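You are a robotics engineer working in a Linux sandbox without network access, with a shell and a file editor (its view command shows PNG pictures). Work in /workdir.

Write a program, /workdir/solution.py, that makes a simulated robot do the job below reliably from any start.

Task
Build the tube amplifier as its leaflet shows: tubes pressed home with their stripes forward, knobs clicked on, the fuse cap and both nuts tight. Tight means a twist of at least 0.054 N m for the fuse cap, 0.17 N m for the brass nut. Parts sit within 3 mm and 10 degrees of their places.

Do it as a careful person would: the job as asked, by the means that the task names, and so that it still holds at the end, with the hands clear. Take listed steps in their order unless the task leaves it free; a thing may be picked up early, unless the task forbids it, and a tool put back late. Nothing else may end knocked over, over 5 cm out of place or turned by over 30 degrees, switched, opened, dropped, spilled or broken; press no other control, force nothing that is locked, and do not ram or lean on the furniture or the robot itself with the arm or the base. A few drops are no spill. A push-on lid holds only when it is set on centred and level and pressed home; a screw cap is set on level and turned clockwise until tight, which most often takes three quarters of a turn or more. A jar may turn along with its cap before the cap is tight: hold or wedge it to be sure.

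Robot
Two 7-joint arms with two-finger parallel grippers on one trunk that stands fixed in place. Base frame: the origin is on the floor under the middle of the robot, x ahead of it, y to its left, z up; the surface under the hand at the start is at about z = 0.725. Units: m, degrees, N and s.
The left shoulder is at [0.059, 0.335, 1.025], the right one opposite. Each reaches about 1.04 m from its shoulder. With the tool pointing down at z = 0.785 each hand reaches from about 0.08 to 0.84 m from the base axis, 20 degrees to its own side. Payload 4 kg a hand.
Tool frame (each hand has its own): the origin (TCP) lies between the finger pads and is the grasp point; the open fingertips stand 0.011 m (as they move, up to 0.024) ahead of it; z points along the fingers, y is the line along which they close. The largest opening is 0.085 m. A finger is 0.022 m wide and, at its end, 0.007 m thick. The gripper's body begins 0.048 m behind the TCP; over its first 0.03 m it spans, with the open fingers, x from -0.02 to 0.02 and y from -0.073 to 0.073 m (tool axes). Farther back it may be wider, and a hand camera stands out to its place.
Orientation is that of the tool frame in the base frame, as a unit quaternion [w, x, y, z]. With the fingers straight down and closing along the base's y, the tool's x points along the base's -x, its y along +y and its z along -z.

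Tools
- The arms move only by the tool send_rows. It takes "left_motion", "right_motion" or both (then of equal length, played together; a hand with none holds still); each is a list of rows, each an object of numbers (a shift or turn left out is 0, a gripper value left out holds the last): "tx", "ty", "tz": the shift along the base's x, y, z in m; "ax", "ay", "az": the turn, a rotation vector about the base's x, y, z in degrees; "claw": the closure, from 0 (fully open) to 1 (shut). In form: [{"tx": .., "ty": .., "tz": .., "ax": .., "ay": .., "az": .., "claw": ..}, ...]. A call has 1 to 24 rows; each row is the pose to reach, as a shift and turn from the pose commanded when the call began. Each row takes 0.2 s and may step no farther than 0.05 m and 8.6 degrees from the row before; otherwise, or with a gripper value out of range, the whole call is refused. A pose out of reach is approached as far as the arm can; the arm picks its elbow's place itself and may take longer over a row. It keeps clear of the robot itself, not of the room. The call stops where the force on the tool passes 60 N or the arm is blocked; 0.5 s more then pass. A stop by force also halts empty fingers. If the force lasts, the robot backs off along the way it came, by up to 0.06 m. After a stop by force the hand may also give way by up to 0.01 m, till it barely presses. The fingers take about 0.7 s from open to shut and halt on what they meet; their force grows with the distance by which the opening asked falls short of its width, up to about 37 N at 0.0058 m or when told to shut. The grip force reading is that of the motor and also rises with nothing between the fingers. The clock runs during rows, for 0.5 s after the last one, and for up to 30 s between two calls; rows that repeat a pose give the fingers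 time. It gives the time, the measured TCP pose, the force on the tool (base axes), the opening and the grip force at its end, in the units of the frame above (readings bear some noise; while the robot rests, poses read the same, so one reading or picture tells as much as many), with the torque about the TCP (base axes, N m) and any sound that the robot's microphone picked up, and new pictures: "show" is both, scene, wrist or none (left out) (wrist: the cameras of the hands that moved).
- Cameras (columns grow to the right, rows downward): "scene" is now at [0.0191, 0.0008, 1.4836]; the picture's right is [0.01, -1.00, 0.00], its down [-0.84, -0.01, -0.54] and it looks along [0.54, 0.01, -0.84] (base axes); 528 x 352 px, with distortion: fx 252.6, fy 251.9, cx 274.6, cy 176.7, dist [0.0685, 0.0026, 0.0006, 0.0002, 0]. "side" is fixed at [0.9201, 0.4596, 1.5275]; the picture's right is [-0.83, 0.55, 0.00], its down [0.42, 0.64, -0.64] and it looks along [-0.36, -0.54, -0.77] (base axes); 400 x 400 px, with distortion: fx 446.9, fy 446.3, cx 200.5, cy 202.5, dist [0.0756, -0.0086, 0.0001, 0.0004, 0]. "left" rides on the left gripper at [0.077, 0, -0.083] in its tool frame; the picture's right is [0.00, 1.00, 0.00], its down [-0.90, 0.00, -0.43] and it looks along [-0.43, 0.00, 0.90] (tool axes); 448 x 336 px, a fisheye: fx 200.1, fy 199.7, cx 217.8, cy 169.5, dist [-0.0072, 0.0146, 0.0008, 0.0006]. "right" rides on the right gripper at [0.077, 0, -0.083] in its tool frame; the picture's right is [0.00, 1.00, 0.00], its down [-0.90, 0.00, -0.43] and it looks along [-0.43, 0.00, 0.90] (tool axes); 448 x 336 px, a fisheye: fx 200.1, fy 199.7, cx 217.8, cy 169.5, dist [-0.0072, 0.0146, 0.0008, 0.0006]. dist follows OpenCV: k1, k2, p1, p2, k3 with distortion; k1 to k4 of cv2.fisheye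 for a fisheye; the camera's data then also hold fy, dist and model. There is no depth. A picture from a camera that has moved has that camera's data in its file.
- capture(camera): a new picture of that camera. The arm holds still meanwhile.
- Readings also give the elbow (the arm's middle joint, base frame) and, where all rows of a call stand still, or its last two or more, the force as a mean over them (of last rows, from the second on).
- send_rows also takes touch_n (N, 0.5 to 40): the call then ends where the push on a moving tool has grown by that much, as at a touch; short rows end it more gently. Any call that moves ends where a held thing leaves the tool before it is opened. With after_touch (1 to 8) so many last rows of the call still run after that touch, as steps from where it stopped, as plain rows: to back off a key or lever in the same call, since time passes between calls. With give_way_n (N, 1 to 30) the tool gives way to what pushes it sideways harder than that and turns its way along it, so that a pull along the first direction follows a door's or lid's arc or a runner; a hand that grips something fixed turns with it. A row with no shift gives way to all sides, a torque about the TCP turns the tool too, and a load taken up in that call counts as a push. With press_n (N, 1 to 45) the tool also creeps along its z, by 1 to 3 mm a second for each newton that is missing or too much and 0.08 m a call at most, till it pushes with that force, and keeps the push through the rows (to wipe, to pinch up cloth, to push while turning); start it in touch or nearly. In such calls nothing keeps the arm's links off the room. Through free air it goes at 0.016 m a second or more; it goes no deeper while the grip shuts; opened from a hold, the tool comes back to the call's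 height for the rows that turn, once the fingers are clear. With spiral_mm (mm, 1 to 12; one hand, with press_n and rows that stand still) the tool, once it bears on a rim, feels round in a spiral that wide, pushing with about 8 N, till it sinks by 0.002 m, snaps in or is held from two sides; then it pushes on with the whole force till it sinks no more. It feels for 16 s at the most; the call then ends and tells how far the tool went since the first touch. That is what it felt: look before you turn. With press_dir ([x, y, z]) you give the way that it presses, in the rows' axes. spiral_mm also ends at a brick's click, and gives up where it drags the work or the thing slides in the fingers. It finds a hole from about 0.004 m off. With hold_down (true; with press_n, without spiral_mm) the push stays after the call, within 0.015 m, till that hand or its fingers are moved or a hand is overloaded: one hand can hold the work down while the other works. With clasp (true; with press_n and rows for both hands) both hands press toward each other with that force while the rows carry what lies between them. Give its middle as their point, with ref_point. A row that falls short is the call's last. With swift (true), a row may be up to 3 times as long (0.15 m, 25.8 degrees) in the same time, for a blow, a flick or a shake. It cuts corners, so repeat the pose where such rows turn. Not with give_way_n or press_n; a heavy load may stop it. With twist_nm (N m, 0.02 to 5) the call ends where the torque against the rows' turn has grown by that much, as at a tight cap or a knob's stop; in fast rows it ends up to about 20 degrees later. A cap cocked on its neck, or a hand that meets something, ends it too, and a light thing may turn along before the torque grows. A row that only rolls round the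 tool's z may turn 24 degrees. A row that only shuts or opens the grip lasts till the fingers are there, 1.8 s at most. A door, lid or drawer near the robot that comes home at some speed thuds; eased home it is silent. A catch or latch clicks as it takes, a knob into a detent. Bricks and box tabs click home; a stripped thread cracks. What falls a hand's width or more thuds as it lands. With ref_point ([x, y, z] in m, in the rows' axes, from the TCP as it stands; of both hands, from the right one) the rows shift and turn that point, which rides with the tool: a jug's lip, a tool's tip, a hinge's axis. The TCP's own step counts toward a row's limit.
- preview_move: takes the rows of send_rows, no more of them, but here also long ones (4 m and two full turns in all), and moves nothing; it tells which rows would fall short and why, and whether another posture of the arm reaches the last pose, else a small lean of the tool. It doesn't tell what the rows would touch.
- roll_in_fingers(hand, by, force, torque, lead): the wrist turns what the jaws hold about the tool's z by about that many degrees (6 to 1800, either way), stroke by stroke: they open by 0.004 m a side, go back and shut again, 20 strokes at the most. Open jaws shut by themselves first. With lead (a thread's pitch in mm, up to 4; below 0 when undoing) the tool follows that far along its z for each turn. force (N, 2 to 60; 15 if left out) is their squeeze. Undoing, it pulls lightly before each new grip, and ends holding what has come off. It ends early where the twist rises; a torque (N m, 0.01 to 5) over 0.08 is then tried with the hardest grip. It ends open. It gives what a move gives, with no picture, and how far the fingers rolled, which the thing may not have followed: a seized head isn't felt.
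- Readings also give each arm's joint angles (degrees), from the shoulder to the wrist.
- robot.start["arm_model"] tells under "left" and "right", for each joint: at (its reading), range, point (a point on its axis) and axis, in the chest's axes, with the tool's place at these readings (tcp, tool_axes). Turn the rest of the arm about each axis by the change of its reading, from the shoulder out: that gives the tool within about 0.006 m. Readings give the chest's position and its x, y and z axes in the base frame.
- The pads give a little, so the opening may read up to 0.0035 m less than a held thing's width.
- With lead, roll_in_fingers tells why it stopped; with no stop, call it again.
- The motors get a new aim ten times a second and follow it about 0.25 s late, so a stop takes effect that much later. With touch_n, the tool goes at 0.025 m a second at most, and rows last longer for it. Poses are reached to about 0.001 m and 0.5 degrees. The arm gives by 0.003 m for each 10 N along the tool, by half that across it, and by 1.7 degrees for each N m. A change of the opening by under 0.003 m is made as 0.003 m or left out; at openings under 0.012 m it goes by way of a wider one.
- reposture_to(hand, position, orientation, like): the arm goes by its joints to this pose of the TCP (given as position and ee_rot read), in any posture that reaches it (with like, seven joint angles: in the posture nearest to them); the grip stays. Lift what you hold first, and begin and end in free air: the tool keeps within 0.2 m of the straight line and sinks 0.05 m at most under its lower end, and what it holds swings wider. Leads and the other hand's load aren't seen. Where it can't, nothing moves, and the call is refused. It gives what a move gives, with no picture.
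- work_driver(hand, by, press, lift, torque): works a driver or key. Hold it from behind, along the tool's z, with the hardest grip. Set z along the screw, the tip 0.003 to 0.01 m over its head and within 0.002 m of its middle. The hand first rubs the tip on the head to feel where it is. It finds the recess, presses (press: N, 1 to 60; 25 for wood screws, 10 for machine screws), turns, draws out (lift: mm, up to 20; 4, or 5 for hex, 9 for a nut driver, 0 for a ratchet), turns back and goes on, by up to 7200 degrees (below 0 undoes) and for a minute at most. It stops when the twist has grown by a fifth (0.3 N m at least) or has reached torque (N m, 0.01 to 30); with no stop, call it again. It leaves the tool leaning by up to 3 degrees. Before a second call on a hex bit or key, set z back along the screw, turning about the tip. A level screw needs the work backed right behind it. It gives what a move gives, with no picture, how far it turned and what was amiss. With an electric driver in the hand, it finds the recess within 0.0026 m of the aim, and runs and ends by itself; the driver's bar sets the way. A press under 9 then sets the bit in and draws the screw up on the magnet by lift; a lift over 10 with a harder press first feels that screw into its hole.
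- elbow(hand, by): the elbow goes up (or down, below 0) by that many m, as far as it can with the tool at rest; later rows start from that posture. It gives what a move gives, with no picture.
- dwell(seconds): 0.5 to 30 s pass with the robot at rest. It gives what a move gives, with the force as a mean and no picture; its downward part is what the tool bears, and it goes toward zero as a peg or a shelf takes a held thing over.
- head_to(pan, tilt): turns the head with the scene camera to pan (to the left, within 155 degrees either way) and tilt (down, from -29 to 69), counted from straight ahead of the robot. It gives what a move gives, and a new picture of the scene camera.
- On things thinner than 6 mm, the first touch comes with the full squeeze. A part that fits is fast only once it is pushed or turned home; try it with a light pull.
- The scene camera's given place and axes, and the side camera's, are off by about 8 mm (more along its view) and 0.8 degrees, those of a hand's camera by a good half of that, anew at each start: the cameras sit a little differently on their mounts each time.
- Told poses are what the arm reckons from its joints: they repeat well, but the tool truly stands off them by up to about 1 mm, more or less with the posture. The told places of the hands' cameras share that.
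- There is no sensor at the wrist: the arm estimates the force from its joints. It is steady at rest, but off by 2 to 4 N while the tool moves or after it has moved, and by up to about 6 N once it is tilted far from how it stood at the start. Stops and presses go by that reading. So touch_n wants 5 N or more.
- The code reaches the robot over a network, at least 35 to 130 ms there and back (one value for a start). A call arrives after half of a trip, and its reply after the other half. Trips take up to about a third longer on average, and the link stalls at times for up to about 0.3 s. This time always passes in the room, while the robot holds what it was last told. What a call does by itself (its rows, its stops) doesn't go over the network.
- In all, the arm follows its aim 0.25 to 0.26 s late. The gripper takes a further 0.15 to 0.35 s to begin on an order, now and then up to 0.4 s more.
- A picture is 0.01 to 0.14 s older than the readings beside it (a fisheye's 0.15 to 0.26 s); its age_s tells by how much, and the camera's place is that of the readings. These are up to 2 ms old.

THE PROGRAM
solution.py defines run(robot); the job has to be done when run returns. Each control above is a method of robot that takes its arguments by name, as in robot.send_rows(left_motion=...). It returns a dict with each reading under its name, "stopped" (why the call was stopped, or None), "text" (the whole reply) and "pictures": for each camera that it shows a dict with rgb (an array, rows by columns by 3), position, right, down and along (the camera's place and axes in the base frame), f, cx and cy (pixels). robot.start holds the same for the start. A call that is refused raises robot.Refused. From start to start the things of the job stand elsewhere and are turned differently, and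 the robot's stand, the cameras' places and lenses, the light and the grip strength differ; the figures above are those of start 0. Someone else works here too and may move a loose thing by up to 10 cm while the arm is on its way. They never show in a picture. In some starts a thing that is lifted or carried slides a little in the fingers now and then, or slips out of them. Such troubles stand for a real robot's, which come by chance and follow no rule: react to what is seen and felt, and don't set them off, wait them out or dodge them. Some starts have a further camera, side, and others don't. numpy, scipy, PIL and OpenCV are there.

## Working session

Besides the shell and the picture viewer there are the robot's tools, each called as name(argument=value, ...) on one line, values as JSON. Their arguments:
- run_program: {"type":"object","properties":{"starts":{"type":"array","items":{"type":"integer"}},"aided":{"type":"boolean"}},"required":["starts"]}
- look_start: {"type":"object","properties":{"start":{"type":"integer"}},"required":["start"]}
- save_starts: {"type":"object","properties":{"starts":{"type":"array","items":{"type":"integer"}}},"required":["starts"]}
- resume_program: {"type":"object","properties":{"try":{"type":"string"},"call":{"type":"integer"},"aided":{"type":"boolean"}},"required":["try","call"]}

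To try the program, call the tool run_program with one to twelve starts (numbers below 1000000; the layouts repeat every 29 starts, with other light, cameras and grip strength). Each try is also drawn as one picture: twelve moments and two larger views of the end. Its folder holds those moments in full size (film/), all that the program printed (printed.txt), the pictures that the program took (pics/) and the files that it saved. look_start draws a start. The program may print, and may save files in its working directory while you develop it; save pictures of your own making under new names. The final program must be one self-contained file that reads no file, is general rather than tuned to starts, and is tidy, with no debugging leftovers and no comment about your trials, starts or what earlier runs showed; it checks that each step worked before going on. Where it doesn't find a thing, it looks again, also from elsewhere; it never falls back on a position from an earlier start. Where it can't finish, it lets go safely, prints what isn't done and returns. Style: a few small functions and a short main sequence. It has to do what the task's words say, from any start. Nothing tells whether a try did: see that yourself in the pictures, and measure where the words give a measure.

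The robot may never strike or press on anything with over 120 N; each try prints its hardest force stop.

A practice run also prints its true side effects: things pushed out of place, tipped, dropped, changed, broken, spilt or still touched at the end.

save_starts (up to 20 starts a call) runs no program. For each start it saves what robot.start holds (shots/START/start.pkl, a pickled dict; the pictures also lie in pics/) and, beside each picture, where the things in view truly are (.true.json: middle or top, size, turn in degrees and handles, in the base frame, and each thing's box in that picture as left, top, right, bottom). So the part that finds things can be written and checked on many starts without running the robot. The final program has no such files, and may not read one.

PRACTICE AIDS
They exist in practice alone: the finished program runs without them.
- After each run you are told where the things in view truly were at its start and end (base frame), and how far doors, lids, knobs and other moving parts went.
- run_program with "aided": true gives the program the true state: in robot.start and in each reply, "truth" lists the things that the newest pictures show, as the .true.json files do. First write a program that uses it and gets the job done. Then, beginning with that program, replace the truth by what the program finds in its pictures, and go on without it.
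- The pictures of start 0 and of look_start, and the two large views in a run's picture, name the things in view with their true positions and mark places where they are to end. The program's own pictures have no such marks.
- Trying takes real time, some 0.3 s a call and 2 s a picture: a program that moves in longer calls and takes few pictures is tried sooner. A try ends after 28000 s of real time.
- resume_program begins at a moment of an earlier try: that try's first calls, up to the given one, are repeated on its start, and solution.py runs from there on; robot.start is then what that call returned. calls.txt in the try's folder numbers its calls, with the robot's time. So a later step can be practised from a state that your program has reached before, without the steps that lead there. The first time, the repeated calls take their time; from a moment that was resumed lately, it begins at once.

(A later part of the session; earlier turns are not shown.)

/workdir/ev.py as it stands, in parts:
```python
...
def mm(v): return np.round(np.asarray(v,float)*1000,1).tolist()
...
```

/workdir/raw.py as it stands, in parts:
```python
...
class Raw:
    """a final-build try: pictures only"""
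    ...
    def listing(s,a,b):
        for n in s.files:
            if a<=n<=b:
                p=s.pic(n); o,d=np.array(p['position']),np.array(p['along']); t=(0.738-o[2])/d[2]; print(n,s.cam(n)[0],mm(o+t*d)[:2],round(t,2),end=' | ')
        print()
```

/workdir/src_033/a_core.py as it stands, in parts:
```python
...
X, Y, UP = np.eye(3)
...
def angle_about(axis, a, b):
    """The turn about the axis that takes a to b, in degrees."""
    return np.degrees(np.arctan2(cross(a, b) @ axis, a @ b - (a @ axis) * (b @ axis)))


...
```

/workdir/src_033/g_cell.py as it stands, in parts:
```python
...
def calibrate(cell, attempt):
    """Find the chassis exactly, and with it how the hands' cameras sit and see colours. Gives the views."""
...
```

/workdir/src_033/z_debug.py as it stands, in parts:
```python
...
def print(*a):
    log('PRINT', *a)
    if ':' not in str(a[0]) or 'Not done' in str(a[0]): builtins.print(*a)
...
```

run_program(starts=[312,313,314,315,316,317,318,319,320,321,322,323])

```text
start 312: the program ran to its end; ended at 2140 s after 1150 calls; force stops 0; side effects: none; picture: runs/033_start312/film.png
truly, at the start (base frame, m): amplifier chassis middle [0.566, -0.036, 0.778], turned -91.0 degrees; transformer cover middle [0.528, 0.221, 0.755], turned -92.0 degrees; guard plate middle [0.706, -0.039, 0.749], turned -91.0 degrees; spacer middle [0.63, -0.304, 0.752], turned -51.0 degrees; spacer middle [0.687, -0.285, 0.752], turned 162.0 degrees; large tube middle [0.762, 0.368, 0.744], turned 70.0 degrees; large tube middle [0.719, 0.14, 0.787], turned -91.0 degrees; small tube middle [0.635, 0.145, 0.776], turned -91.0 degrees; small tube middle [0.408, 0.14, 0.74], turned -6.0 degrees; brass nut middle [0.545, -0.287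, 0.741], turned 103.0 degrees; brass nut middle [0.455, -0.328, 0.731], turned -21.0 degrees; amplifier knob middle [0.48, -0.221, 0.743], turned 107.0 degrees; amplifier knob middle [0.453, -0.164, 0.733], turned -142.0 degrees; amplifier knob middle [0.458, -0.065, 0.738], turned -131.0 degrees; fuse cap middle [0.69, -0.25, 0.745], turned 12.0 degrees; green work mat middle [0.611, -0.037, 0.738], turned -91.0 degrees
truly, at the end (base frame, m): amplifier chassis middle [0.566, -0.035, 0.778], turned -91.0 degrees; transformer cover middle [0.618, -0.006, 0.791], turned -92.0 degrees; guard plate middle [0.562, -0.035, 0.807], turned -91.0 degrees; spacer middle [0.559, -0.152, 0.788], turned -112.0 degrees; spacer middle [0.565, 0.082, 0.788], turned -178.0 degrees; large tube middle [0.56, -0.099, 0.821], turned -90.0 degrees; large tube middle [0.563, 0.029, 0.821], turned -90.0 degrees; small tube middle [0.562, -0.013, 0.811], turned -90.0 degrees; small tube middle [0.561, -0.057, 0.811], turned -90.0 degrees; brass nut middle [0.564, 0.082, 0.816], turned -90.0 degrees; brass nut middle [0.559, -0.152, 0.816], turned -49.0 degrees; amplifier knob middle [0.513, -0.094, 0.782], turned -32.0 degrees; amplifier knob middle [0.514, -0.034, 0.782], turned -141.0 degrees; amplifier knob middle [0.516, 0.026, 0.782], turned 66.0 degrees; fuse cap middle [0.615, -0.111, 0.797], turned 27.0 degrees; orange t-shirt middle [0.63, 0.383, 0.751], its own corners (two of the hem, then the upper outer ends) [[0.613, 0.314, 0.726], [0.518, 0.449, 0.732], [0.655, 0.46, 0.727], [0.642, 0.381, 0.726]], the middle of its top edge [0.657, 0.446, 0.731], 21% lying open
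The amplifier is built.

start 313: the program ran to its end; ended at 2111 s after 1087 calls; force stops 0; side effects: none; picture: runs/033_start313/film.png
truly, at the start (base frame, m): amplifier chassis middle [0.483, -0.107, 0.775], turned 11.0 degrees; transformer cover middle [0.564, 0.097, 0.755], turned 109.0 degrees; guard plate middle [0.704, -0.097, 0.749], turned -90.0 degrees; spacer middle [0.597, -0.242, 0.752], turned 161.0 degrees; spacer middle [0.766, -0.181, 0.737], turned 1.0 degrees; large tube middle [0.714, 0.146, 0.787], turned -90.0 degrees; large tube middle [0.714, 0.082, 0.787], turned -90.0 degrees; small tube middle [0.629, 0.146, 0.776], turned -90.0 degrees; small tube middle [0.451, 0.149, 0.746], turned 139.0 degrees; brass nut middle [0.646, 0.022, 0.741], turned -89.0 degrees; brass nut middle [0.613, -0.378, 0.736], turned 139.0 degrees; amplifier knob middle [0.51, -0.253, 0.743], turned 110.0 degrees; amplifier knob middle [0.515, -0.307, 0.743], turned 172.0 degrees; amplifier knob middle [0.654, -0.312, 0.743], turned -162.0 degrees; fuse cap middle [0.661, -0.356, 0.745], turned -137.0 degrees; orange t-shirt middle [0.629, 0.333, 0.752], its own corners (two of the hem, then the upper outer ends) [[0.613, 0.264, 0.726], [0.518, 0.399, 0.732], [0.655, 0.409, 0.727], [0.642, 0.331, 0.726]], the middle of its top edge [0.657, 0.395, 0.731], 20% lying open
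truly, at the end (base frame, m): amplifier chassis middle [0.478, -0.107, 0.775], turned 8.0 degrees; transformer cover middle [0.442, -0.061, 0.787], turned 8.0 degrees; guard plate middle [0.478, -0.112, 0.805], turned 8.0 degrees; spacer middle [0.363, -0.128, 0.782], turned 106.0 degrees; spacer middle [0.594, -0.095, 0.789], turned 4.0 degrees; large tube middle [0.414, -0.121, 0.817], turned 6.0 degrees; large tube middle [0.541, -0.102, 0.82], turned 10.0 degrees; small tube middle [0.456, -0.115, 0.807], turned 8.0 degrees; small tube middle [0.5, -0.108, 0.808], turned 8.0 degrees; brass nut middle [0.362, -0.128, 0.81], turned -94.0 degrees; brass nut middle [0.593, -0.095, 0.817], turned -8.0 degrees; amplifier knob middle [0.426, -0.167, 0.777], turned -52.0 degrees; amplifier knob middle [0.485, -0.158, 0.779], turned -37.0 degrees; amplifier knob middle [0.545, -0.149, 0.781], turned -27.0 degrees; fuse cap middle [0.545, -0.046, 0.796], turned -34.0 degrees; orange t-shirt middle [0.629, 0.333, 0.752], its own corners (two of the hem, then the upper outer ends) [[0.613, 0.264, 0.726], [0.518, 0.399, 0.732], [0.655, 0.409, 0.727], [0.642, 0.331, 0.726]], the middle of its top edge [0.657, 0.395, 0.731], 20% lying open
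cover: the cover does not go on to its place
The amplifier is built.

start 314: the program ran to its end; ended at 2394 s after 1215 calls; force stops 0; side effects: none; picture: runs/033_start314/film.png
truly, at the start (base frame, m): amplifier chassis middle [0.562, -0.098, 0.778], turned -91.0 degrees; transformer cover middle [0.473, 0.165, 0.75], turned -132.0 degrees; fuse middle [0.708, -0.34, 0.751], turned -91.0 degrees; guard plate middle [0.702, -0.1, 0.749], turned -91.0 degrees; spacer middle [0.659, -0.38, 0.742], turned -140.0 degrees; spacer middle [0.454, -0.336, 0.742], turned 157.0 degrees; large tube middle [0.725, 0.203, 0.747], turned -5.0 degrees; large tube middle [0.714, 0.079, 0.787], turned -91.0 degrees; small tube middle [0.554, 0.144, 0.75], turned 91.0 degrees; small tube middle [0.58, 0.086, 0.75], turned 171.0 degrees; brass nut middle [0.666, -0.286, 0.741], turned 156.0 degrees; brass nut middle [0.623, -0.343, 0.741], turned -18.0 degrees; amplifier knob middle [0.57, -0.344, 0.743], turned -47.0 degrees; amplifier knob middle [0.453, -0.121, 0.738], turned -98.0 degrees; amplifier knob middle [0.619, -0.287, 0.743], turned 153.0 degrees; fuse cap middle [0.673, -0.334, 0.745], turned -135.0 degrees
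truly, at the end (base frame, m): amplifier chassis middle [0.562, -0.098, 0.778], turned -91.0 degrees; transformer cover middle [0.612, -0.069, 0.791], turned -91.0 degrees; fuse middle [0.611, -0.173, 0.787], turned 43.0 degrees; guard plate middle [0.557, -0.097, 0.807], turned -91.0 degrees; spacer middle [0.555, -0.214, 0.788], turned -60.0 degrees; spacer middle [0.559, 0.02, 0.788], turned 90.0 degrees; large tube middle [0.558, -0.034, 0.821], turned -91.0 degrees; large tube middle [0.556, -0.162, 0.821], turned -90.0 degrees; small tube middle [0.557, -0.12, 0.811], turned -92.0 degrees; small tube middle [0.557, -0.076, 0.811], turned -90.0 degrees; brass nut middle [0.559, 0.019, 0.816], turned -112.0 degrees; brass nut middle [0.555, -0.215, 0.816], turned 120.0 degrees; amplifier knob middle [0.511, -0.037, 0.782], turned -161.0 degrees; amplifier knob middle [0.509, -0.157, 0.782], turned -36.0 degrees; amplifier knob middle [0.51, -0.097, 0.782], turned 97.0 degrees; fuse cap middle [0.611, -0.173, 0.797], turned -149.0 degrees
left small tube: the left small tube has shifted in the fingers
left small tube: the left small tube has shifted in the fingers
left knob: the knob slipped out of the fingers
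The amplifier is built.

start 315: the program ran to its end; ended at 2018 s after 1078 calls; force stops 0; side effects: none; picture: runs/033_start315/film.png
truly, at the start (base frame, m): amplifier chassis middle [0.522, -0.021, 0.775], turned -27.0 degrees; transformer cover middle [0.541, 0.255, 0.755], turned -23.0 degrees; fuse middle [0.763, -0.238, 0.751], turned -90.0 degrees; guard plate middle [0.753, 0.002, 0.749], turned -90.0 degrees; spacer middle [0.66, -0.247, 0.752], turned -13.0 degrees; spacer middle [0.61, -0.249, 0.752], turned -28.0 degrees; large tube middle [0.763, 0.245, 0.787], turned -90.0 degrees; large tube middle [0.763, 0.181, 0.787], turned -90.0 degrees; small tube middle [0.567, 0.327, 0.741], turned -45.0 degrees; small tube middle [0.634, 0.186, 0.75], turned -11.0 degrees; brass nut middle [0.506, -0.276, 0.731], turned -97.0 degrees; brass nut middle [0.807, -0.08, 0.736], turned -88.0 degrees; amplifier knob middle [0.506, -0.178, 0.733], turned -76.0 degrees; amplifier knob middle [0.652, -0.205, 0.743], turned -139.0 degrees; amplifier knob middle [0.729, -0.238, 0.743], turned 101.0 degrees; fuse cap middle [0.723, -0.195, 0.745], turned -78.0 degrees
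truly, at the end (base frame, m): amplifier chassis middle [0.518, -0.022, 0.775], turned -27.0 degrees; transformer cover middle [0.512, 0.036, 0.788], turned -27.0 degrees; fuse middle [0.606, -0.011, 0.789], turned 50.0 degrees; guard plate middle [0.513, -0.026, 0.804], turned 153.0 degrees; spacer middle [0.41, 0.026, 0.779], turned 51.0 degrees; spacer middle [0.619, -0.078, 0.79], turned -34.0 degrees; large tube middle [0.57, -0.055, 0.821], turned -27.0 degrees; large tube middle [0.456, 0.002, 0.815], turned -26.0 degrees; small tube middle [0.533, -0.036, 0.808], turned -22.0 degrees; small tube middle [0.494, -0.016, 0.806], turned -26.0 degrees; brass nut middle [0.409, 0.026, 0.807], turned -22.0 degrees; brass nut middle [0.618, -0.079, 0.818], turned -164.0 degrees; amplifier knob middle [0.548, -0.095, 0.78], turned -23.0 degrees; amplifier knob middle [0.44, -0.041, 0.775], turned -101.0 degrees; amplifier knob middle [0.494, -0.068, 0.777], turned 122.0 degrees; fuse cap middle [0.606, -0.011, 0.799], turned 73.0 degrees
left spacer: the left spacer is not home
The amplifier is built.

start 316: the program ran to its end; ended at 2159 s after 1112 calls; force stops 0; side effects: none; picture: runs/033_start316/film.png
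truly, at the start (base frame, m): amplifier chassis middle [0.56, 0.075, 0.778], turned -93.0 degrees; transformer cover middle [0.565, 0.253, 0.755], turned -176.0 degrees; fuse middle [0.696, -0.174, 0.751], turned -93.0 degrees; guard plate middle [0.7, 0.066, 0.749], turned -93.0 degrees; spacer middle [0.593, -0.106, 0.752], turned 92.0 degrees; spacer middle [0.571, -0.146, 0.752], turned 55.0 degrees; large tube middle [0.724, 0.308, 0.787], turned -93.0 degrees; large tube middle [0.72, 0.245, 0.787], turned -93.0 degrees; small tube middle [0.516, 0.33, 0.75], turned -18.0 degrees; small tube middle [0.635, 0.25, 0.776], turned -93.0 degrees; brass nut middle [0.601, -0.188, 0.741], turned -103.0 degrees; brass nut middle [0.685, -0.139, 0.741], turned -84.0 degrees; amplifier knob middle [0.48, -0.115, 0.743], turned -134.0 degrees; amplifier knob middle [0.527, -0.214, 0.737], turned 5.0 degrees; amplifier knob middle [0.461, -0.202, 0.738], turned 171.0 degrees; fuse cap middle [0.752, -0.206, 0.735], turned 69.0 degrees
truly, at the end (base frame, m): amplifier chassis middle [0.561, 0.075, 0.778], turned -93.0 degrees; transformer cover middle [0.612, 0.102, 0.791], turned 87.0 degrees; fuse middle [0.606, -0.002, 0.787], turned -76.0 degrees; guard plate middle [0.555, 0.075, 0.807], turned -93.0 degrees; spacer middle [0.563, 0.192, 0.788], turned -122.0 degrees; spacer middle [0.549, -0.041, 0.788], turned -34.0 degrees; large tube middle [0.552, 0.012, 0.821], turned -96.0 degrees; large tube middle [0.559, 0.14, 0.821], turned -95.0 degrees; small tube middle [0.554, 0.054, 0.811], turned -93.0 degrees; small tube middle [0.557, 0.098, 0.811], turned -95.0 degrees; brass nut middle [0.549, -0.041, 0.816], turned 31.0 degrees; brass nut middle [0.562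, 0.193, 0.816], turned 12.0 degrees; amplifier knob middle [0.512, 0.138, 0.782], turned 164.0 degrees; amplifier knob middle [0.505, 0.019, 0.782], turned 76.0 degrees; amplifier knob middle [0.509, 0.078, 0.782], turned -85.0 degrees; fuse cap middle [0.606, -0.002, 0.797], turned 78.0 degrees
The amplifier is built.

start 317: the program ran to its end; ended at 2255 s after 1175 calls; force stops 0; side effects: none; picture: runs/033_start317/film.png
truly, at the start (base frame, m): amplifier chassis middle [0.613, 0.002, 0.778], turned -90.0 degrees; transformer cover middle [0.533, 0.219, 0.755], turned -66.0 degrees; guard plate middle [0.753, 0.002, 0.749], turned -90.0 degrees; spacer middle [0.51, -0.185, 0.742], turned 173.0 degrees; spacer middle [0.584, -0.25, 0.752], turned 139.0 degrees; large tube middle [0.877, 0.298, 0.744], turned -159.0 degrees; large tube middle [0.763, 0.181, 0.787], turned -90.0 degrees; small tube middle [0.703, 0.289, 0.74], turned -105.0 degrees; small tube middle [0.633, 0.218, 0.75], turned -16.0 degrees; brass nut middle [0.717, -0.175, 0.741], turned -168.0 degrees; brass nut middle [0.508, -0.252, 0.736], turned 100.0 degrees; amplifier knob middle [0.703, -0.231, 0.743], turned 74.0 degrees; amplifier knob middle [0.505, -0.003, 0.733], turned -178.0 degrees; amplifier knob middle [0.551, -0.165, 0.743], turned -113.0 degrees; fuse cap middle [0.773, -0.281, 0.735], turned 22.0 degrees; green work mat middle [0.658, 0.002, 0.738], turned -90.0 degrees
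truly, at the end (base frame, m): amplifier chassis middle [0.613, 0.003, 0.778], turned -90.0 degrees; transformer cover middle [0.663, 0.033, 0.791], turned -90.0 degrees; guard plate middle [0.608, 0.003, 0.807], turned -90.0 degrees; spacer middle [0.609, 0.12, 0.788], turned -12.0 degrees; spacer middle [0.608, -0.114, 0.788], turned -134.0 degrees; large tube middle [0.608, 0.067, 0.821], turned -91.0 degrees; large tube middle [0.608, -0.061, 0.821], turned -90.0 degrees; small tube middle [0.608, 0.025, 0.811], turned -90.0 degrees; small tube middle [0.608, -0.019, 0.811], turned -91.0 degrees; brass nut middle [0.608, 0.12, 0.816], turned -121.0 degrees; brass nut middle [0.608, -0.114, 0.816], turned 165.0 degrees; amplifier knob middle [0.561, 0.003, 0.782], turned -49.0 degrees; amplifier knob middle [0.561, 0.063, 0.782], turned 2.0 degrees; amplifier knob middle [0.561, -0.057, 0.782], turned 152.0 degrees; fuse cap middle [0.663, -0.072, 0.797], turned 61.0 degrees; folded orange t-shirt middle [0.643, -0.441, 0.756], turned -89.0 degrees
left nut: the nut is no longer where it was
The amplifier is built.

start 318: the program ran to its end; ended at 2266 s after 1200 calls; force stops 0; side effects: none; picture: runs/033_start318/film.png
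truly, at the start (base frame, m): amplifier chassis middle [0.474, -0.145, 0.775], turned -163.0 degrees; transformer cover middle [0.528, 0.116, 0.755], turned 104.0 degrees; fuse middle [0.713, -0.388, 0.751], turned -90.0 degrees; guard plate middle [0.703, -0.148, 0.749], turned -90.0 degrees; spacer middle [0.668, -0.357, 0.752], turned -121.0 degrees; spacer middle [0.458, -0.341, 0.742], turned -49.0 degrees; large tube middle [0.776, 0.081, 0.747], turned -85.0 degrees; large tube middle [0.713, 0.031, 0.787], turned -90.0 degrees; small tube middle [0.571, 0.039, 0.75], turned -53.0 degrees; small tube middle [0.507, 0.02, 0.75], turned 9.0 degrees; brass nut middle [0.622, -0.301, 0.741], turned -47.0 degrees; brass nut middle [0.617, -0.425, 0.737], turned -108.0 degrees; amplifier knob middle [0.454, -0.423, 0.733], turned 18.0 degrees; amplifier knob middle [0.588, -0.377, 0.743], turned -7.0 degrees; amplifier knob middle [0.747, -0.407, 0.743], turned 104.0 degrees; fuse cap middle [0.506, -0.414, 0.745], turned 142.0 degrees
truly, at the end (base frame, m): amplifier chassis middle [0.468, -0.144, 0.775], turned -164.0 degrees; transformer cover middle [0.51, -0.184, 0.789], turned -164.0 degrees; fuse middle [0.409, -0.212, 0.782], turned -74.0 degrees; guard plate middle [0.467, -0.139, 0.804], turned -164.0 degrees; spacer middle [0.579, -0.107, 0.789], turned -60.0 degrees; spacer middle [0.355, -0.171, 0.781], turned 16.0 degrees; large tube middle [0.404, -0.157, 0.816], turned -162.0 degrees; large tube middle [0.527, -0.121, 0.82], turned -166.0 degrees; small tube middle [0.487, -0.133, 0.808], turned -165.0 degrees; small tube middle [0.445, -0.145, 0.807], turned -165.0 degrees; brass nut middle [0.578, -0.107, 0.817], turned -148.0 degrees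; brass nut middle [0.353, -0.171, 0.809], turned -53.0 degrees; amplifier knob middle [0.454, -0.094, 0.778], turned 118.0 degrees; amplifier knob middle [0.396, -0.11, 0.776], turned 167.0 degrees; amplifier knob middle [0.512, -0.077, 0.78], turned 20.0 degrees; fuse cap middle [0.41, -0.212, 0.792], turned -112.0 degrees
left small tube: the left small tube has shifted in the fingers
left small tube: the left small tube has shifted in the fingers
right small tube: the right small tube has shifted in the fingers
The amplifier is built.

start 319: the program ran to its end; ended at 2191 s after 1153 calls; force stops 0; side effects: none; picture: runs/033_start319/film.png
truly, at the start (base frame, m): amplifier chassis middle [0.614, -0.002, 0.778], turned -90.0 degrees; transformer cover middle [0.55, 0.203, 0.755], turned 84.0 degrees; guard plate middle [0.754, -0.003, 0.749], turned -90.0 degrees; spacer middle [0.565, -0.245, 0.752], turned 119.0 degrees; spacer middle [0.52, -0.214, 0.752], turned -91.0 degrees; large tube middle [0.766, 0.24, 0.787], turned -90.0 degrees; large tube middle [0.765, 0.176, 0.787], turned -90.0 degrees; small tube middle [0.623, 0.24, 0.752], turned 172.0 degrees; small tube middle [0.62, 0.177, 0.752], turned 177.0 degrees; brass nut middle [0.721, -0.22, 0.741], turned -43.0 degrees; brass nut middle [0.804, -0.262, 0.737], turned 131.0 degrees; amplifier knob middle [0.595, -0.186, 0.743], turned -125.0 degrees; amplifier knob middle [0.508, -0.089, 0.739], turned 14.0 degrees; amplifier knob middle [0.71, -0.264, 0.743], turned -21.0 degrees; fuse cap middle [0.613, -0.254, 0.745], turned 76.0 degrees; green work mat middle [0.659, -0.002, 0.738], turned -90.0 degrees
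truly, at the end (base frame, m): amplifier chassis middle [0.614, -0.002, 0.778], turned -91.0 degrees; transformer cover middle [0.665, 0.027, 0.791], turned 89.0 degrees; guard plate middle [0.609, -0.002, 0.807], turned -90.0 degrees; spacer middle [0.61, 0.115, 0.788], turned 89.0 degrees; spacer middle [0.609, -0.119, 0.788], turned -166.0 degrees; large tube middle [0.609, -0.066, 0.821], turned -93.0 degrees; large tube middle [0.61, 0.062, 0.821], turned -90.0 degrees; small tube middle [0.609, -0.024, 0.811], turned -89.0 degrees; small tube middle [0.609, 0.02, 0.811], turned -91.0 degrees; brass nut middle [0.61, 0.115, 0.816], turned -106.0 degrees; brass nut middle [0.608, -0.119, 0.816], turned -8.0 degrees; amplifier knob middle [0.562, -0.002, 0.782], turned -32.0 degrees; amplifier knob middle [0.563, 0.058, 0.782], turned 6.0 degrees; amplifier knob middle [0.562, -0.062, 0.782], turned -53.0 degrees; fuse cap middle [0.664, -0.078, 0.797], turned 73.0 degrees; folded orange t-shirt middle [0.643, -0.441, 0.756], turned -89.0 degrees
right small tube: the right small tube has shifted in the fingers
The amplifier is built.

start 320: the program ran to its end; ended at 2527 s after 1252 calls; force stops 0; side effects: none; picture: runs/033_start320/film.png
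truly, at the start (base frame, m): amplifier chassis middle [0.613, 0.052, 0.778], turned -90.0 degrees; transformer cover middle [0.603, 0.293, 0.755], turned 8.0 degrees; guard plate middle [0.753, 0.052, 0.749], turned -90.0 degrees; spacer middle [0.629, -0.175, 0.752], turned 20.0 degrees; spacer middle [0.506, -0.032, 0.742], turned 11.0 degrees; large tube middle [0.792, 0.39, 0.744], turned 81.0 degrees; large tube middle [0.763, 0.231, 0.787], turned -90.0 degrees; small tube middle [0.508, 0.332, 0.74], turned -45.0 degrees; small tube middle [0.678, 0.231, 0.776], turned -90.0 degrees; brass nut middle [0.67, -0.143, 0.741], turned -118.0 degrees; brass nut middle [0.771, -0.148, 0.741], turned -148.0 degrees; amplifier knob middle [0.622, -0.228, 0.739], turned -31.0 degrees; amplifier knob middle [0.575, -0.209, 0.743], turned 104.0 degrees; amplifier knob middle [0.685, -0.24, 0.737], turned -21.0 degrees; fuse cap middle [0.614, -0.109, 0.745], turned 89.0 degrees; folded orange t-shirt middle [0.643, -0.391, 0.756], turned -89.0 degrees
truly, at the end (base frame, m): amplifier chassis middle [0.614, 0.053, 0.778], turned -90.0 degrees; transformer cover middle [0.664, 0.084, 0.791], turned 89.0 degrees; guard plate middle [0.608, 0.053, 0.807], turned 90.0 degrees; spacer middle [0.609, 0.17, 0.788], turned -61.0 degrees; spacer middle [0.609, -0.063, 0.788], turned -74.0 degrees; large tube middle [0.609, -0.011, 0.821], turned -88.0 degrees; large tube middle [0.609, 0.117, 0.821], turned -92.0 degrees; small tube middle [0.609, 0.031, 0.811], turned -92.0 degrees; small tube middle [0.609, 0.075, 0.811], turned -90.0 degrees; brass nut middle [0.609, 0.17, 0.816], turned 12.0 degrees; brass nut middle [0.609, -0.064, 0.816], turned -19.0 degrees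; amplifier knob middle [0.562, 0.053, 0.782], turned 3.0 degrees; amplifier knob middle [0.562, 0.113, 0.782], turned -97.0 degrees; amplifier knob middle [0.562, -0.007, 0.782], turned 167.0 degrees; fuse cap middle [0.664, -0.022, 0.797], turned -87.0 degrees; folded orange t-shirt middle [0.643, -0.391, 0.756], turned -89.0 degrees
right small tube: the right small tube has shifted in the fingers
left knob: the knob slipped out of the fingers
The amplifier is built.

start 321: the program ran to its end; ended at 3019 s after 1444 calls; force stops 0; side effects: none; picture: runs/033_start321/film.png
truly, at the start (base frame, m): amplifier chassis middle [0.486, 0.026, 0.776], turned 17.0 degrees; transformer cover middle [0.522, 0.217, 0.755], turned -91.0 degrees; fuse middle [0.713, -0.238, 0.751], turned -90.0 degrees; guard plate middle [0.703, 0.002, 0.749], turned -90.0 degrees; spacer middle [0.688, -0.181, 0.752], turned -84.0 degrees; spacer middle [0.586, -0.231, 0.752], turned 110.0 degrees; large tube middle [0.713, 0.245, 0.787], turned -90.0 degrees; large tube middle [0.569, 0.182, 0.774], turned -77.0 degrees; small tube middle [0.424, 0.222, 0.74], turned 163.0 degrees; small tube middle [0.585, 0.254, 0.75], turned -17.0 degrees; brass nut middle [0.579, -0.144, 0.741], turned -18.0 degrees; brass nut middle [0.613, -0.185, 0.741], turned 168.0 degrees; amplifier knob middle [0.564, -0.289, 0.737], turned 135.0 degrees; amplifier knob middle [0.529, -0.252, 0.743], turned 141.0 degrees; amplifier knob middle [0.45, -0.233, 0.737], turned -86.0 degrees; fuse cap middle [0.637, -0.137, 0.745], turned -104.0 degrees
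truly, at the end (base frame, m): amplifier chassis middle [0.485, 0.026, 0.776], turned 18.0 degrees; transformer cover middle [0.442, 0.064, 0.787], turned -162.0 degrees; fuse middle [0.541, 0.097, 0.786], turned -162.0 degrees; guard plate middle [0.703, 0.002, 0.749], turned -90.0 degrees; spacer middle [0.758, -0.23, 0.732], turned 1.0 degrees; spacer middle [0.375, -0.014, 0.782], turned 27.0 degrees; large tube middle [0.424, 0.002, 0.817], turned 17.0 degrees; large tube middle [0.546, 0.04, 0.82], turned 22.0 degrees; small tube middle [0.507, 0.028, 0.809], turned 16.0 degrees; small tube middle [0.465, 0.015, 0.807], turned 19.0 degrees; brass nut middle [0.579, -0.144, 0.741], turned -18.0 degrees; brass nut middle [0.613, -0.185, 0.741], turned 168.0 degrees; amplifier knob middle [0.564, -0.289, 0.737], turned 135.0 degrees; amplifier knob middle [0.529, -0.252, 0.743], turned 141.0 degrees; amplifier knob middle [0.45, -0.233, 0.737], turned -86.0 degrees; fuse cap middle [0.541, 0.096, 0.796], turned -44.0 degrees
left small tube: the left small tube has shifted in the fingers
left spacer: the spacer slipped out of the fingers
right spacer: no way to grip the spacer
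right spacer: the grip on the spacer failed
right spacer: the grip on the spacer failed
right spacer: the grip on the spacer failed
right spacer: the grip on the spacer failed
right spacer: the grip on the spacer failed
right spacer: the grip on the spacer failed
right spacer: the grip on the spacer failed
right spacer: the grip on the spacer failed
right spacer: the grip on the spacer failed
right spacer: the grip on the spacer failed
right spacer: the grip on the spacer failed
right spacer: the grip on the spacer failed
right spacer: the grip on the spacer failed
right spacer: the grip on the spacer failed
right spacer: the grip on the spacer failed
right spacer: the grip on the spacer failed
right spacer: the grip on the spacer failed
right spacer: the spacer is no longer where it was
right spacer: the grip on the spacer failed
Not done: right spacer, guard plate, left nut, right nut, left knob, middle knob, right knob

start 322: the program ran to its end; ended at 1930 s after 1038 calls; force stops 0; side effects: none; picture: runs/033_start322/film.png
truly, at the start (base frame, m): amplifier chassis middle [0.46, -0.057, 0.774], turned -172.0 degrees; transformer cover middle [0.456, 0.172, 0.75], turned 54.0 degrees; guard plate middle [0.711, -0.083, 0.749], turned -89.0 degrees; spacer middle [0.644, -0.138, 0.752], turned -100.0 degrees; spacer middle [0.494, -0.274, 0.752], turned -155.0 degrees; large tube middle [0.718, 0.16, 0.787], turned -89.0 degrees; large tube middle [0.719, 0.096, 0.787], turned -89.0 degrees; small tube middle [0.557, 0.168, 0.75], turned 94.0 degrees; small tube middle [0.59, 0.103, 0.75], turned 165.0 degrees; brass nut middle [0.736, -0.243, 0.741], turned 98.0 degrees; brass nut middle [0.604, -0.286, 0.741], turned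 13.0 degrees; amplifier knob middle [0.653, -0.215, 0.743], turned -178.0 degrees; amplifier knob middle [0.588, -0.198, 0.743], turned 66.0 degrees; amplifier knob middle [0.659, -0.28, 0.743], turned 133.0 degrees; fuse cap middle [0.495, -0.222, 0.745], turned 86.0 degrees; folded orange t-shirt middle [0.593, -0.541, 0.756], turned -89.0 degrees
truly, at the end (base frame, m): amplifier chassis middle [0.46, -0.058, 0.774], turned -173.0 degrees; transformer cover middle [0.494, -0.104, 0.789], turned 7.0 degrees; guard plate middle [0.457, -0.052, 0.803], turned -173.0 degrees; spacer middle [0.574, -0.037, 0.79], turned -69.0 degrees; spacer middle [0.342, -0.068, 0.778], turned -53.0 degrees; large tube middle [0.52, -0.044, 0.82], turned -173.0 degrees; large tube middle [0.393, -0.061, 0.814], turned -175.0 degrees; small tube middle [0.436, -0.055, 0.806], turned -173.0 degrees; small tube middle [0.479, -0.05, 0.808], turned -173.0 degrees; brass nut middle [0.341, -0.068, 0.806], turned -179.0 degrees; brass nut middle [0.573, -0.037, 0.818], turned -76.0 degrees; amplifier knob middle [0.393, -0.014, 0.775], turned 65.0 degrees; amplifier knob middle [0.512, 0.002, 0.781], turned -141.0 degrees; amplifier knob middle [0.453, -0.006, 0.778], turned -34.0 degrees; fuse cap middle [0.391, -0.117, 0.79], turned -118.0 degrees; orange t-shirt middle [0.629, 0.333, 0.752], its own corners (two of the hem, then the upper outer ends) [[0.613, 0.264, 0.726], [0.518, 0.399, 0.732], [0.655, 0.41, 0.727], [0.642, 0.331, 0.726]], the middle of its top edge [0.656, 0.395, 0.731], 20% lying open
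left small tube: the left small tube has shifted in the fingers
left small tube: the left small tube has shifted in the fingers
The amplifier is built.

start 323: the program ran to its end; ended at 2201 s after 1213 calls; force stops 0; side effects: none; picture: runs/033_start323/film.png
truly, at the start (base frame, m): amplifier chassis middle [0.627, -0.095, 0.778], turned -90.0 degrees; transformer cover middle [0.53, 0.188, 0.751], turned 79.0 degrees; guard plate middle [0.767, -0.096, 0.749], turned -90.0 degrees; spacer middle [0.537, -0.314, 0.752], turned -28.0 degrees; spacer middle [0.612, -0.329, 0.752], turned -157.0 degrees; large tube middle [0.754, 0.272, 0.743], turned -88.0 degrees; large tube middle [0.779, 0.083, 0.787], turned -90.0 degrees; small tube middle [0.64, 0.142, 0.75], turned 143.0 degrees; small tube middle [0.431, 0.13, 0.741], turned 172.0 degrees; brass nut middle [0.605, -0.364, 0.741], turned 77.0 degrees; brass nut middle [0.541, -0.38, 0.731], turned 28.0 degrees; amplifier knob middle [0.734, -0.356, 0.743], turned 141.0 degrees; amplifier knob middle [0.672, -0.288, 0.743], turned 48.0 degrees; amplifier knob middle [0.659, -0.334, 0.743], turned 176.0 degrees; fuse cap middle [0.51, -0.267, 0.735], turned -90.0 degrees; orange t-shirt middle [0.679, 0.333, 0.752], its own corners (two of the hem, then the upper outer ends) [[0.663, 0.264, 0.726], [0.568, 0.399, 0.732], [0.705, 0.41, 0.727], [0.692, 0.331, 0.726]], the middle of its top edge [0.706, 0.396, 0.731], 20% lying open
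truly, at the end (base frame, m): amplifier chassis middle [0.628, -0.095, 0.778], turned -90.0 degrees; transformer cover middle [0.678, -0.064, 0.791], turned 89.0 degrees; guard plate middle [0.623, -0.094, 0.807], turned -90.0 degrees; spacer middle [0.622, -0.212, 0.788], turned -31.0 degrees; spacer middle [0.624, 0.022, 0.788], turned 72.0 degrees; large tube middle [0.622, -0.159, 0.821], turned -89.0 degrees; large tube middle [0.623, -0.031, 0.821], turned -93.0 degrees; small tube middle [0.623, -0.073, 0.811], turned -90.0 degrees; small tube middle [0.623, -0.117, 0.811], turned -89.0 degrees; brass nut middle [0.622, -0.212, 0.816], turned 61.0 degrees; brass nut middle [0.624, 0.022, 0.816], turned 156.0 degrees; amplifier knob middle [0.575, -0.154, 0.782], turned -128.0 degrees; amplifier knob middle [0.576, -0.094, 0.782], turned -65.0 degrees; amplifier knob middle [0.576, -0.034, 0.782], turned 63.0 degrees; fuse cap middle [0.677, -0.17, 0.797], turned 6.0 degrees; orange t-shirt middle [0.68, 0.333, 0.751], its own corners (two of the hem, then the upper outer ends) [[0.663, 0.264, 0.726], [0.567, 0.398, 0.732], [0.705, 0.41, 0.727], [0.692, 0.331, 0.726]], the middle of its top edge [0.707, 0.396, 0.731], 21% lying open
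left small tube: the left small tube has shifted in the fingers
right small tube: the right small tube has shifted in the fingers
right small tube: the right small tube has shifted in the fingers
The amplifier is built.
```

View /workdir/runs/033_start321/film.png

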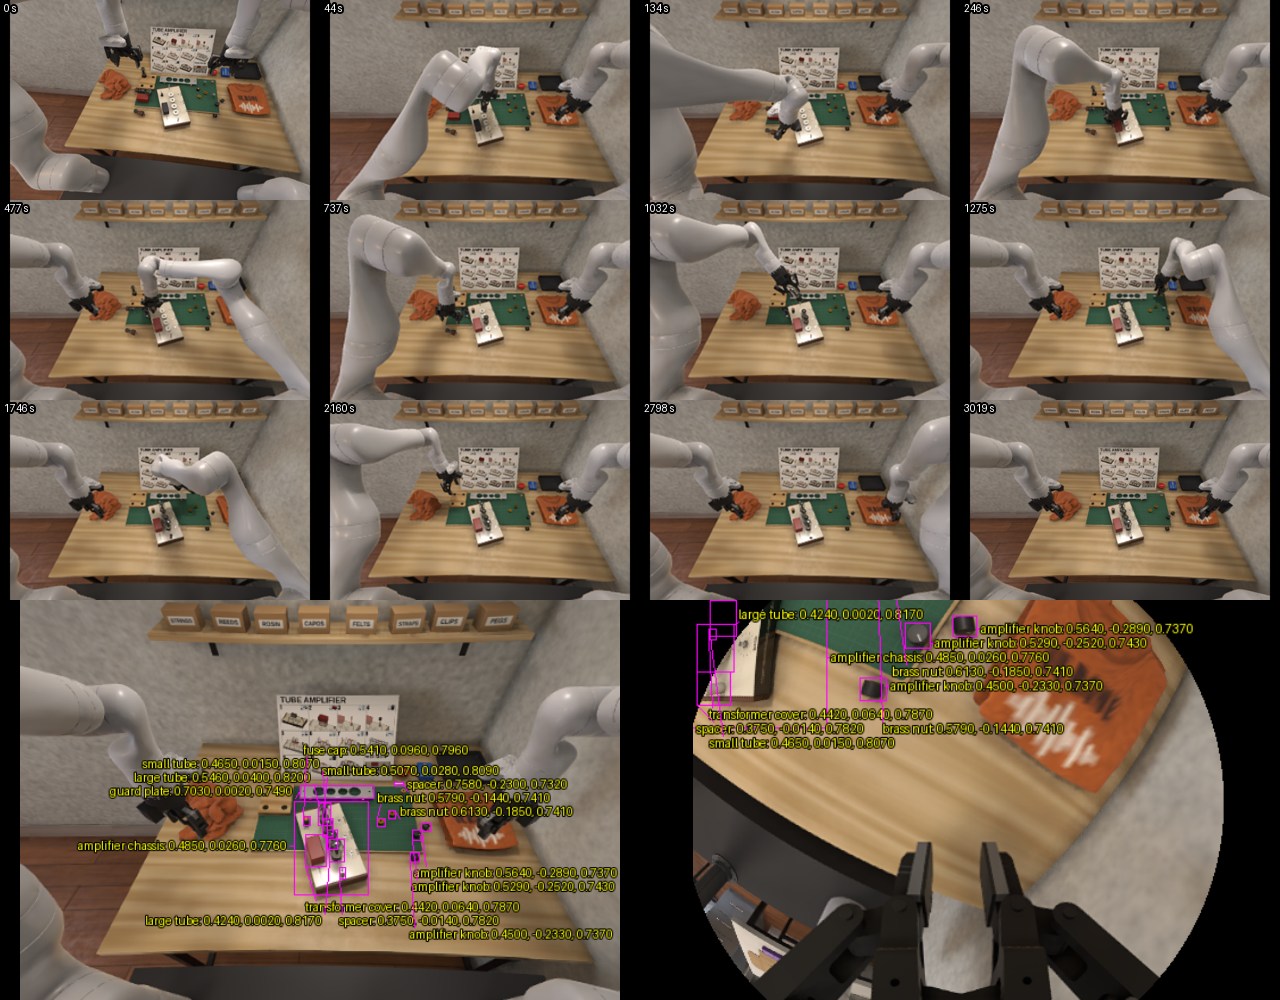

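```bash
cd /workdir; ls runs/033_start321 | head; cat > t67.py <<'E'
from raw import *
r=Raw(33,321); c=r.calibrate(); print(mm(c.chassis[0]),mm(c.mat[0]),angle_about(UP,X,c.mat[1][:,0]),mm(c.leaflet[0]))
r.listing(680,1444)
E
python t67.py; sed -n 275,400p src/g_cell.py
```

```text
calls.txt
film
film.png
pics
printed.txt
solution.py
[486.9, 21.2, 769.1] [610.5, 5.5, 0.0] 2.000621890372531e-12 [610.5, 5.5, 0.0]
687 r [655.9, -142.0] 0.18 | 690 r [654.3, -138.0] 0.18 | 694 r [661.6, -150.2] 0.18 | 697 r [585.1, -235.2] 0.18 | 700 r [588.3, -247.6] 0.19 | 704 r [578.7, -221.7] 0.18 | 709 r [584.7, -230.9] 0.18 | 716 r [354.3, -26.7] 0.24 | 733 r [754.9, -229.7] 0.16 | 736 r [753.0, -224.8] 0.16 | 741 r [753.5, -233.5] 0.16 | 745 r [754.5, -230.7] 0.16 | 748 r [753.1, -233.8] 0.16 | 753 r [752.3, -226.8] 0.16 | 766 r [754.5, -228.4] 0.16 | 769 r [753.0, -225.8] 0.16 | 773 r [754.7, -233.9] 0.16 | 788 r [510.0, -459.2] 0.2 | 791 r [511.2, -458.0] 0.2 | 795 r [511.2, -464.4] 0.2 | 799 r [518.1, -455.4] 0.17 | 810 r [754.5, -229.7] 0.16 | 813 r [754.1, -233.3] 0.16 | 819 r [753.3, -225.9] 0.16 | 833 r [396.0, -61.6] 0.26 | 839 r [500.8, -287.0] 0.26 | 843 r [647.2, -309.1] 0.26 | 846 r [704.6, -146.2] 0.26 | 850 r [557.5, -199.6] 0.26 | 855 l [373.0, 130.5] 0.26 | 861 l [482.2, 327.6] 0.26 | 865 l [741.3, 331.2] 0.26 | 868 l [754.9, 190.0] 0.26 | 871 l [600.5, 166.0] 0.26 | 875 r [755.3, -230.2] 0.16 | 878 r [754.1, -232.7] 0.16 | 882 r [752.4, -227.1] 0.16 | 896 r [358.0, -155.9] 0.26 | 899 r [485.8, -245.4] 0.26 | 902 r [669.6, -276.7] 0.26 | 906 r [698.7, -196.9] 0.26 | 909 r [631.0, -272.1] 0.26 | 914 l [410.6, 167.3] 0.26 | 917 l [501.1, 279.6] 0.26 | 920 l [767.3, 288.2] 0.26 | 923 l [725.3, 212.8] 0.26 | 926 l [580.9, 181.2] 0.26 | 930 r [513.5, -432.6] 0.2 | 934 r [513.3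, -433.3] 0.2 | 941 r [512.8, -433.3] 0.2 | 946 r [512.8, -415.8] 0.17 | 958 r [353.0, -88.5] 0.26 | 963 r [503.0, -317.7] 0.26 | 966 r [683.6, -354.1] 0.26 | 969 r [777.7, -99.4] 0.26 | 972 r [662.5, -196.6] 0.26 | 976 l [313.9, 122.9] 0.26 | 979 l [456.0, 277.5] 0.26 | 982 l [723.6, 299.5] 0.26 | 985 l [738.8, 107.0] 0.26 | 988 l [561.8, 231.6] 0.26 | 992 r [515.6, -456.7] 0.2 | 996 r [516.6, -457.7] 0.2 | 1000 r [514.3, -463.5] 0.2 | 1014 r [336.3, -70.8] 0.26 | 1017 r [529.0, -255.8] 0.26 | 1020 r [719.3, -267.0] 0.26 | 1023 r [708.9, -158.6] 0.26 | 1026 r [597.7, -268.9] 0.26 | 1030 l [372.6, 105.2] 0.26 | 1036 l [513.5, 316.0] 0.26 | 1039 l [674.5, 359.9] 0.26 | 1044 l [742.9, 197.1] 0.26 | 1047 l [575.3, 180.8] 0.26 | 1051 r [518.8, -393.0] 0.19 | 1054 r [520.2, -393.2] 0.19 | 1058 r [517.7, -391.4] 0.19 | 1063 r [515.9, -411.2] 0.2 | 1069 r [516.1, -412.7] 0.2 | 1073 r [514.8, -412.3] 0.2 | 1086 r [378.7, -156.5] 0.26 | 1089 r [479.9, -281.5] 0.26 | 1092 r [685.3, -345.3] 0.26 | 1095 r [789.1, -159.4] 0.26 | 1098 r [650.7, -225.0] 0.26 | 1102 l [363.0, 74.6] 0.26 | 1105 l [487.1, 297.3] 0.26 | 1108 l [748.9, 282.4] 0.26 | 1111 l [705.4, 217.0] 0.26 | 1115 l [635.1, 209.9] 0.26 | 1119 r [514.7, -456.6] 0.2 | 1123 r [515.4, -456.5] 0.2 | 1127 r [513.6, -461.9] 0.2 | 1142 r [417.7, -128.8] 0.26 | 1148 r [497.7, -317.1] 0.26 | 1151 r [715.7, -326.5] 0.26 | 1159 r [729.8, -181.5] 0.26 | 1162 r [557.1, -235.5] 0.26 | 1167 l [393.0, 111.9] 0.26 | 1170 l [532.6, 283.1] 0.26 | 1173 l [739.9, 322.1] 0.26 | 1178 l [800.9, 181.7] 0.26 | 1181 l [628.9, 178.7] 0.26 | 1185 r [761.4, -229.9] 0.16 | 1188 r [759.7, -233.7] 0.16 | 1193 r [758.8, -225.9] 0.19 | 1208 r [408.5, -97.5] 0.26 | 1211 r [547.2, -303.0] 0.26 | 1215 r [755.7, -335.7] 0.26 | 1219 r [749.6, -114.6] 0.26 | 1222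 r [662.1, -259.1] 0.26 | 1226 l [364.7, 102.1] 0.26 | 1230 l [466.9, 335.1] 0.26 | 1233 l [665.2, 251.7] 0.26 | 1236 l [751.9, 157.6] 0.26 | 1240 l [557.6, 261.9] 0.26 | 1244 r [401.9, -137.5] 0.26 | 1248 r [521.0, -246.3] 0.26 | 1251 r [744.2, -247.3] 0.26 | 1255 r [794.9, -129.9] 0.26 | 1258 r [587.1, -203.3] 0.26 | 1263 l [350.0, 162.9] 0.26 | 1268 l [533.9, 347.9] 0.26 | 1271 l [743.9, 291.3] 0.26 | 1274 l [802.0, 214.2] 0.26 | 1281 l [591.8, 257.8] 0.26 | 1285 r [520.3, -506.9] 0.2 | 1288 r [520.5, -506.6] 0.2 | 1292 r [520.5, -508.3] 0.2 | 1297 l [220.2, 193.3] 0.17 | 1303 l [221.1, 193.2] 0.17 | 1306 l [220.2, 193.9] 0.17 | 1310 r [509.0, -416.6] 0.2 | 1313 r [510.1, -416.6] 0.2 | 1317 r [509.4, -423.9] 0.2 | 1330 r [509.9, -490.6] 0.2 | 1333 r [510.2, -489.6] 0.2 | 1338 r [508.8, -496.4] 0.18 | 1342 r [513.8, -493.9] 0.18 | 1353 r [514.0, -491.5] 0.2 | 1357 r [514.6, -490.5] 0.2 | 1362 r [512.0, -497.1] 0.2 | 1375 r [514.7, -493.2] 0.21 | 1378 r [514.6, -491.5] 0.21 | 1387 r [514.5, -501.5] 0.18 | 1400 r [511.1, -453.9] 0.2 | 1403 r [512.9, -454.1] 0.2 | 1407 r [512.1, -460.8] 0.2 | 1422 r [515.1, -490.4] 0.18 | 1425 r [516.1, -491.0] 0.18 | 1434 r [513.7, -501.9] 0.18 | 
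        part = part.upturned()
    if part.kind in TUBES:
        part.axes = frame(part.axes[:, 2], -Y)
    if part.kind is PLATE and abs(part.axes[2, 1]) < 0.14:
        part.axes = frame(cross(part.axes[:, 0], cross(UP, part.axes[:, 0])), part.axes[:, 0])
    remembered = part.kind is NUT and (guess.examined or guess.merit == HANDLED)
    return part.righted(UP + 2 * guess.axes[:, 2] * remembered)


def examine(cell, guess):
    """Look closely at a guess from three sides, two of them those that tell which way up it lies; look round it if it is poor."""
    arm, distance = nearer_arm(cell, guess.at), min(0.15 + 0.5 * guess.kind.size.max(), 0.22)
    screens = cell.screens(guess.at)
    preset(arm, MAX_OPENING)
    views = [picture(arm)] if go_look(arm, guess.at, distance, slant=8, screens=screens) else []
    telling = guess.axes[:, 2 if guess.kind.round else 1 + (45 < guess.tilt < 135)]
    azimuth = angle_about(UP, X, telling) + 90 * (guess.kind in TUBES) if abs(telling[2]) < 0.8 else outward(arm, guess.at) + 100
    for turned in sorted((0, 180), key=lambda turned: -heading(azimuth + turned) @ arm.axes[:, 0]):
        if go_look(arm, guess.at, distance, azimuth=azimuth + turned, slant=36, unlike=views, screens=screens):
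            views.append(picture(arm))
    cell.parts.remove(guess)
    part = refit(cell, guess, views) if views else None
    if part and part.merit > 0.3 and all(solid.distance(part.at) > 0 for solid in cell.off_limits(part.kind)):
        part.examined = True
        cell.parts = [other for other in cell.parts if part.solid().distance(other.at) > 0 or other.merit > 0.58 > part.merit] + [part]
    if part and (part.merit < 0.58 or not part.examined):
        spot_parts(cell, views, alike(cell, guess.kind), guess.at, (0.13, 0.13), 3)
    return part, views


def locate(cell, kind):
    """A loose part of this kind, closely seen, and the views of it. The longer the search, the poorer a find may be."""
    def promise(part):
        on_top = min(top.distance(part.at) for top in cell.tops()) < part.kind.size.max() / 2 + 0.003 and part.at[2] > DECK_Z
        home = RACK.moved(cell.mat).at if kind in TUBES else cell.mat[0]
        return part.merit + on_top - 0.5 * apart(part.at, home) - 0.2 * len(cell.failures(part)) - 0.45 * (part.kind is not kind)

    def will_do(part):
        return part in cell.parts and part.kind is kind and part.merit > least

    for search, least in enumerate((0.58, 0.4, 0.35, 0.3)):
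        for _ in range(5):
            guesses = [part for part in cell.parts if will_do(part) or part.kind in alike(cell, kind) and not part.examined]
            if guesses and promise(guess := max(guesses, key=promise)) > 0.3 - 0.3 * search:
                part, views = examine(cell, guess)
                if will_do(part):
                    return part, views
        if search < 3 and cell.searches < 8:
            cell.searches += 1
            spot_parts(cell, survey(cell, 1.0), alike(cell, kind), cell.mat[0], (0.4, 0.52), 10)
    raise Trouble(f'no {kind.name} was found')
```

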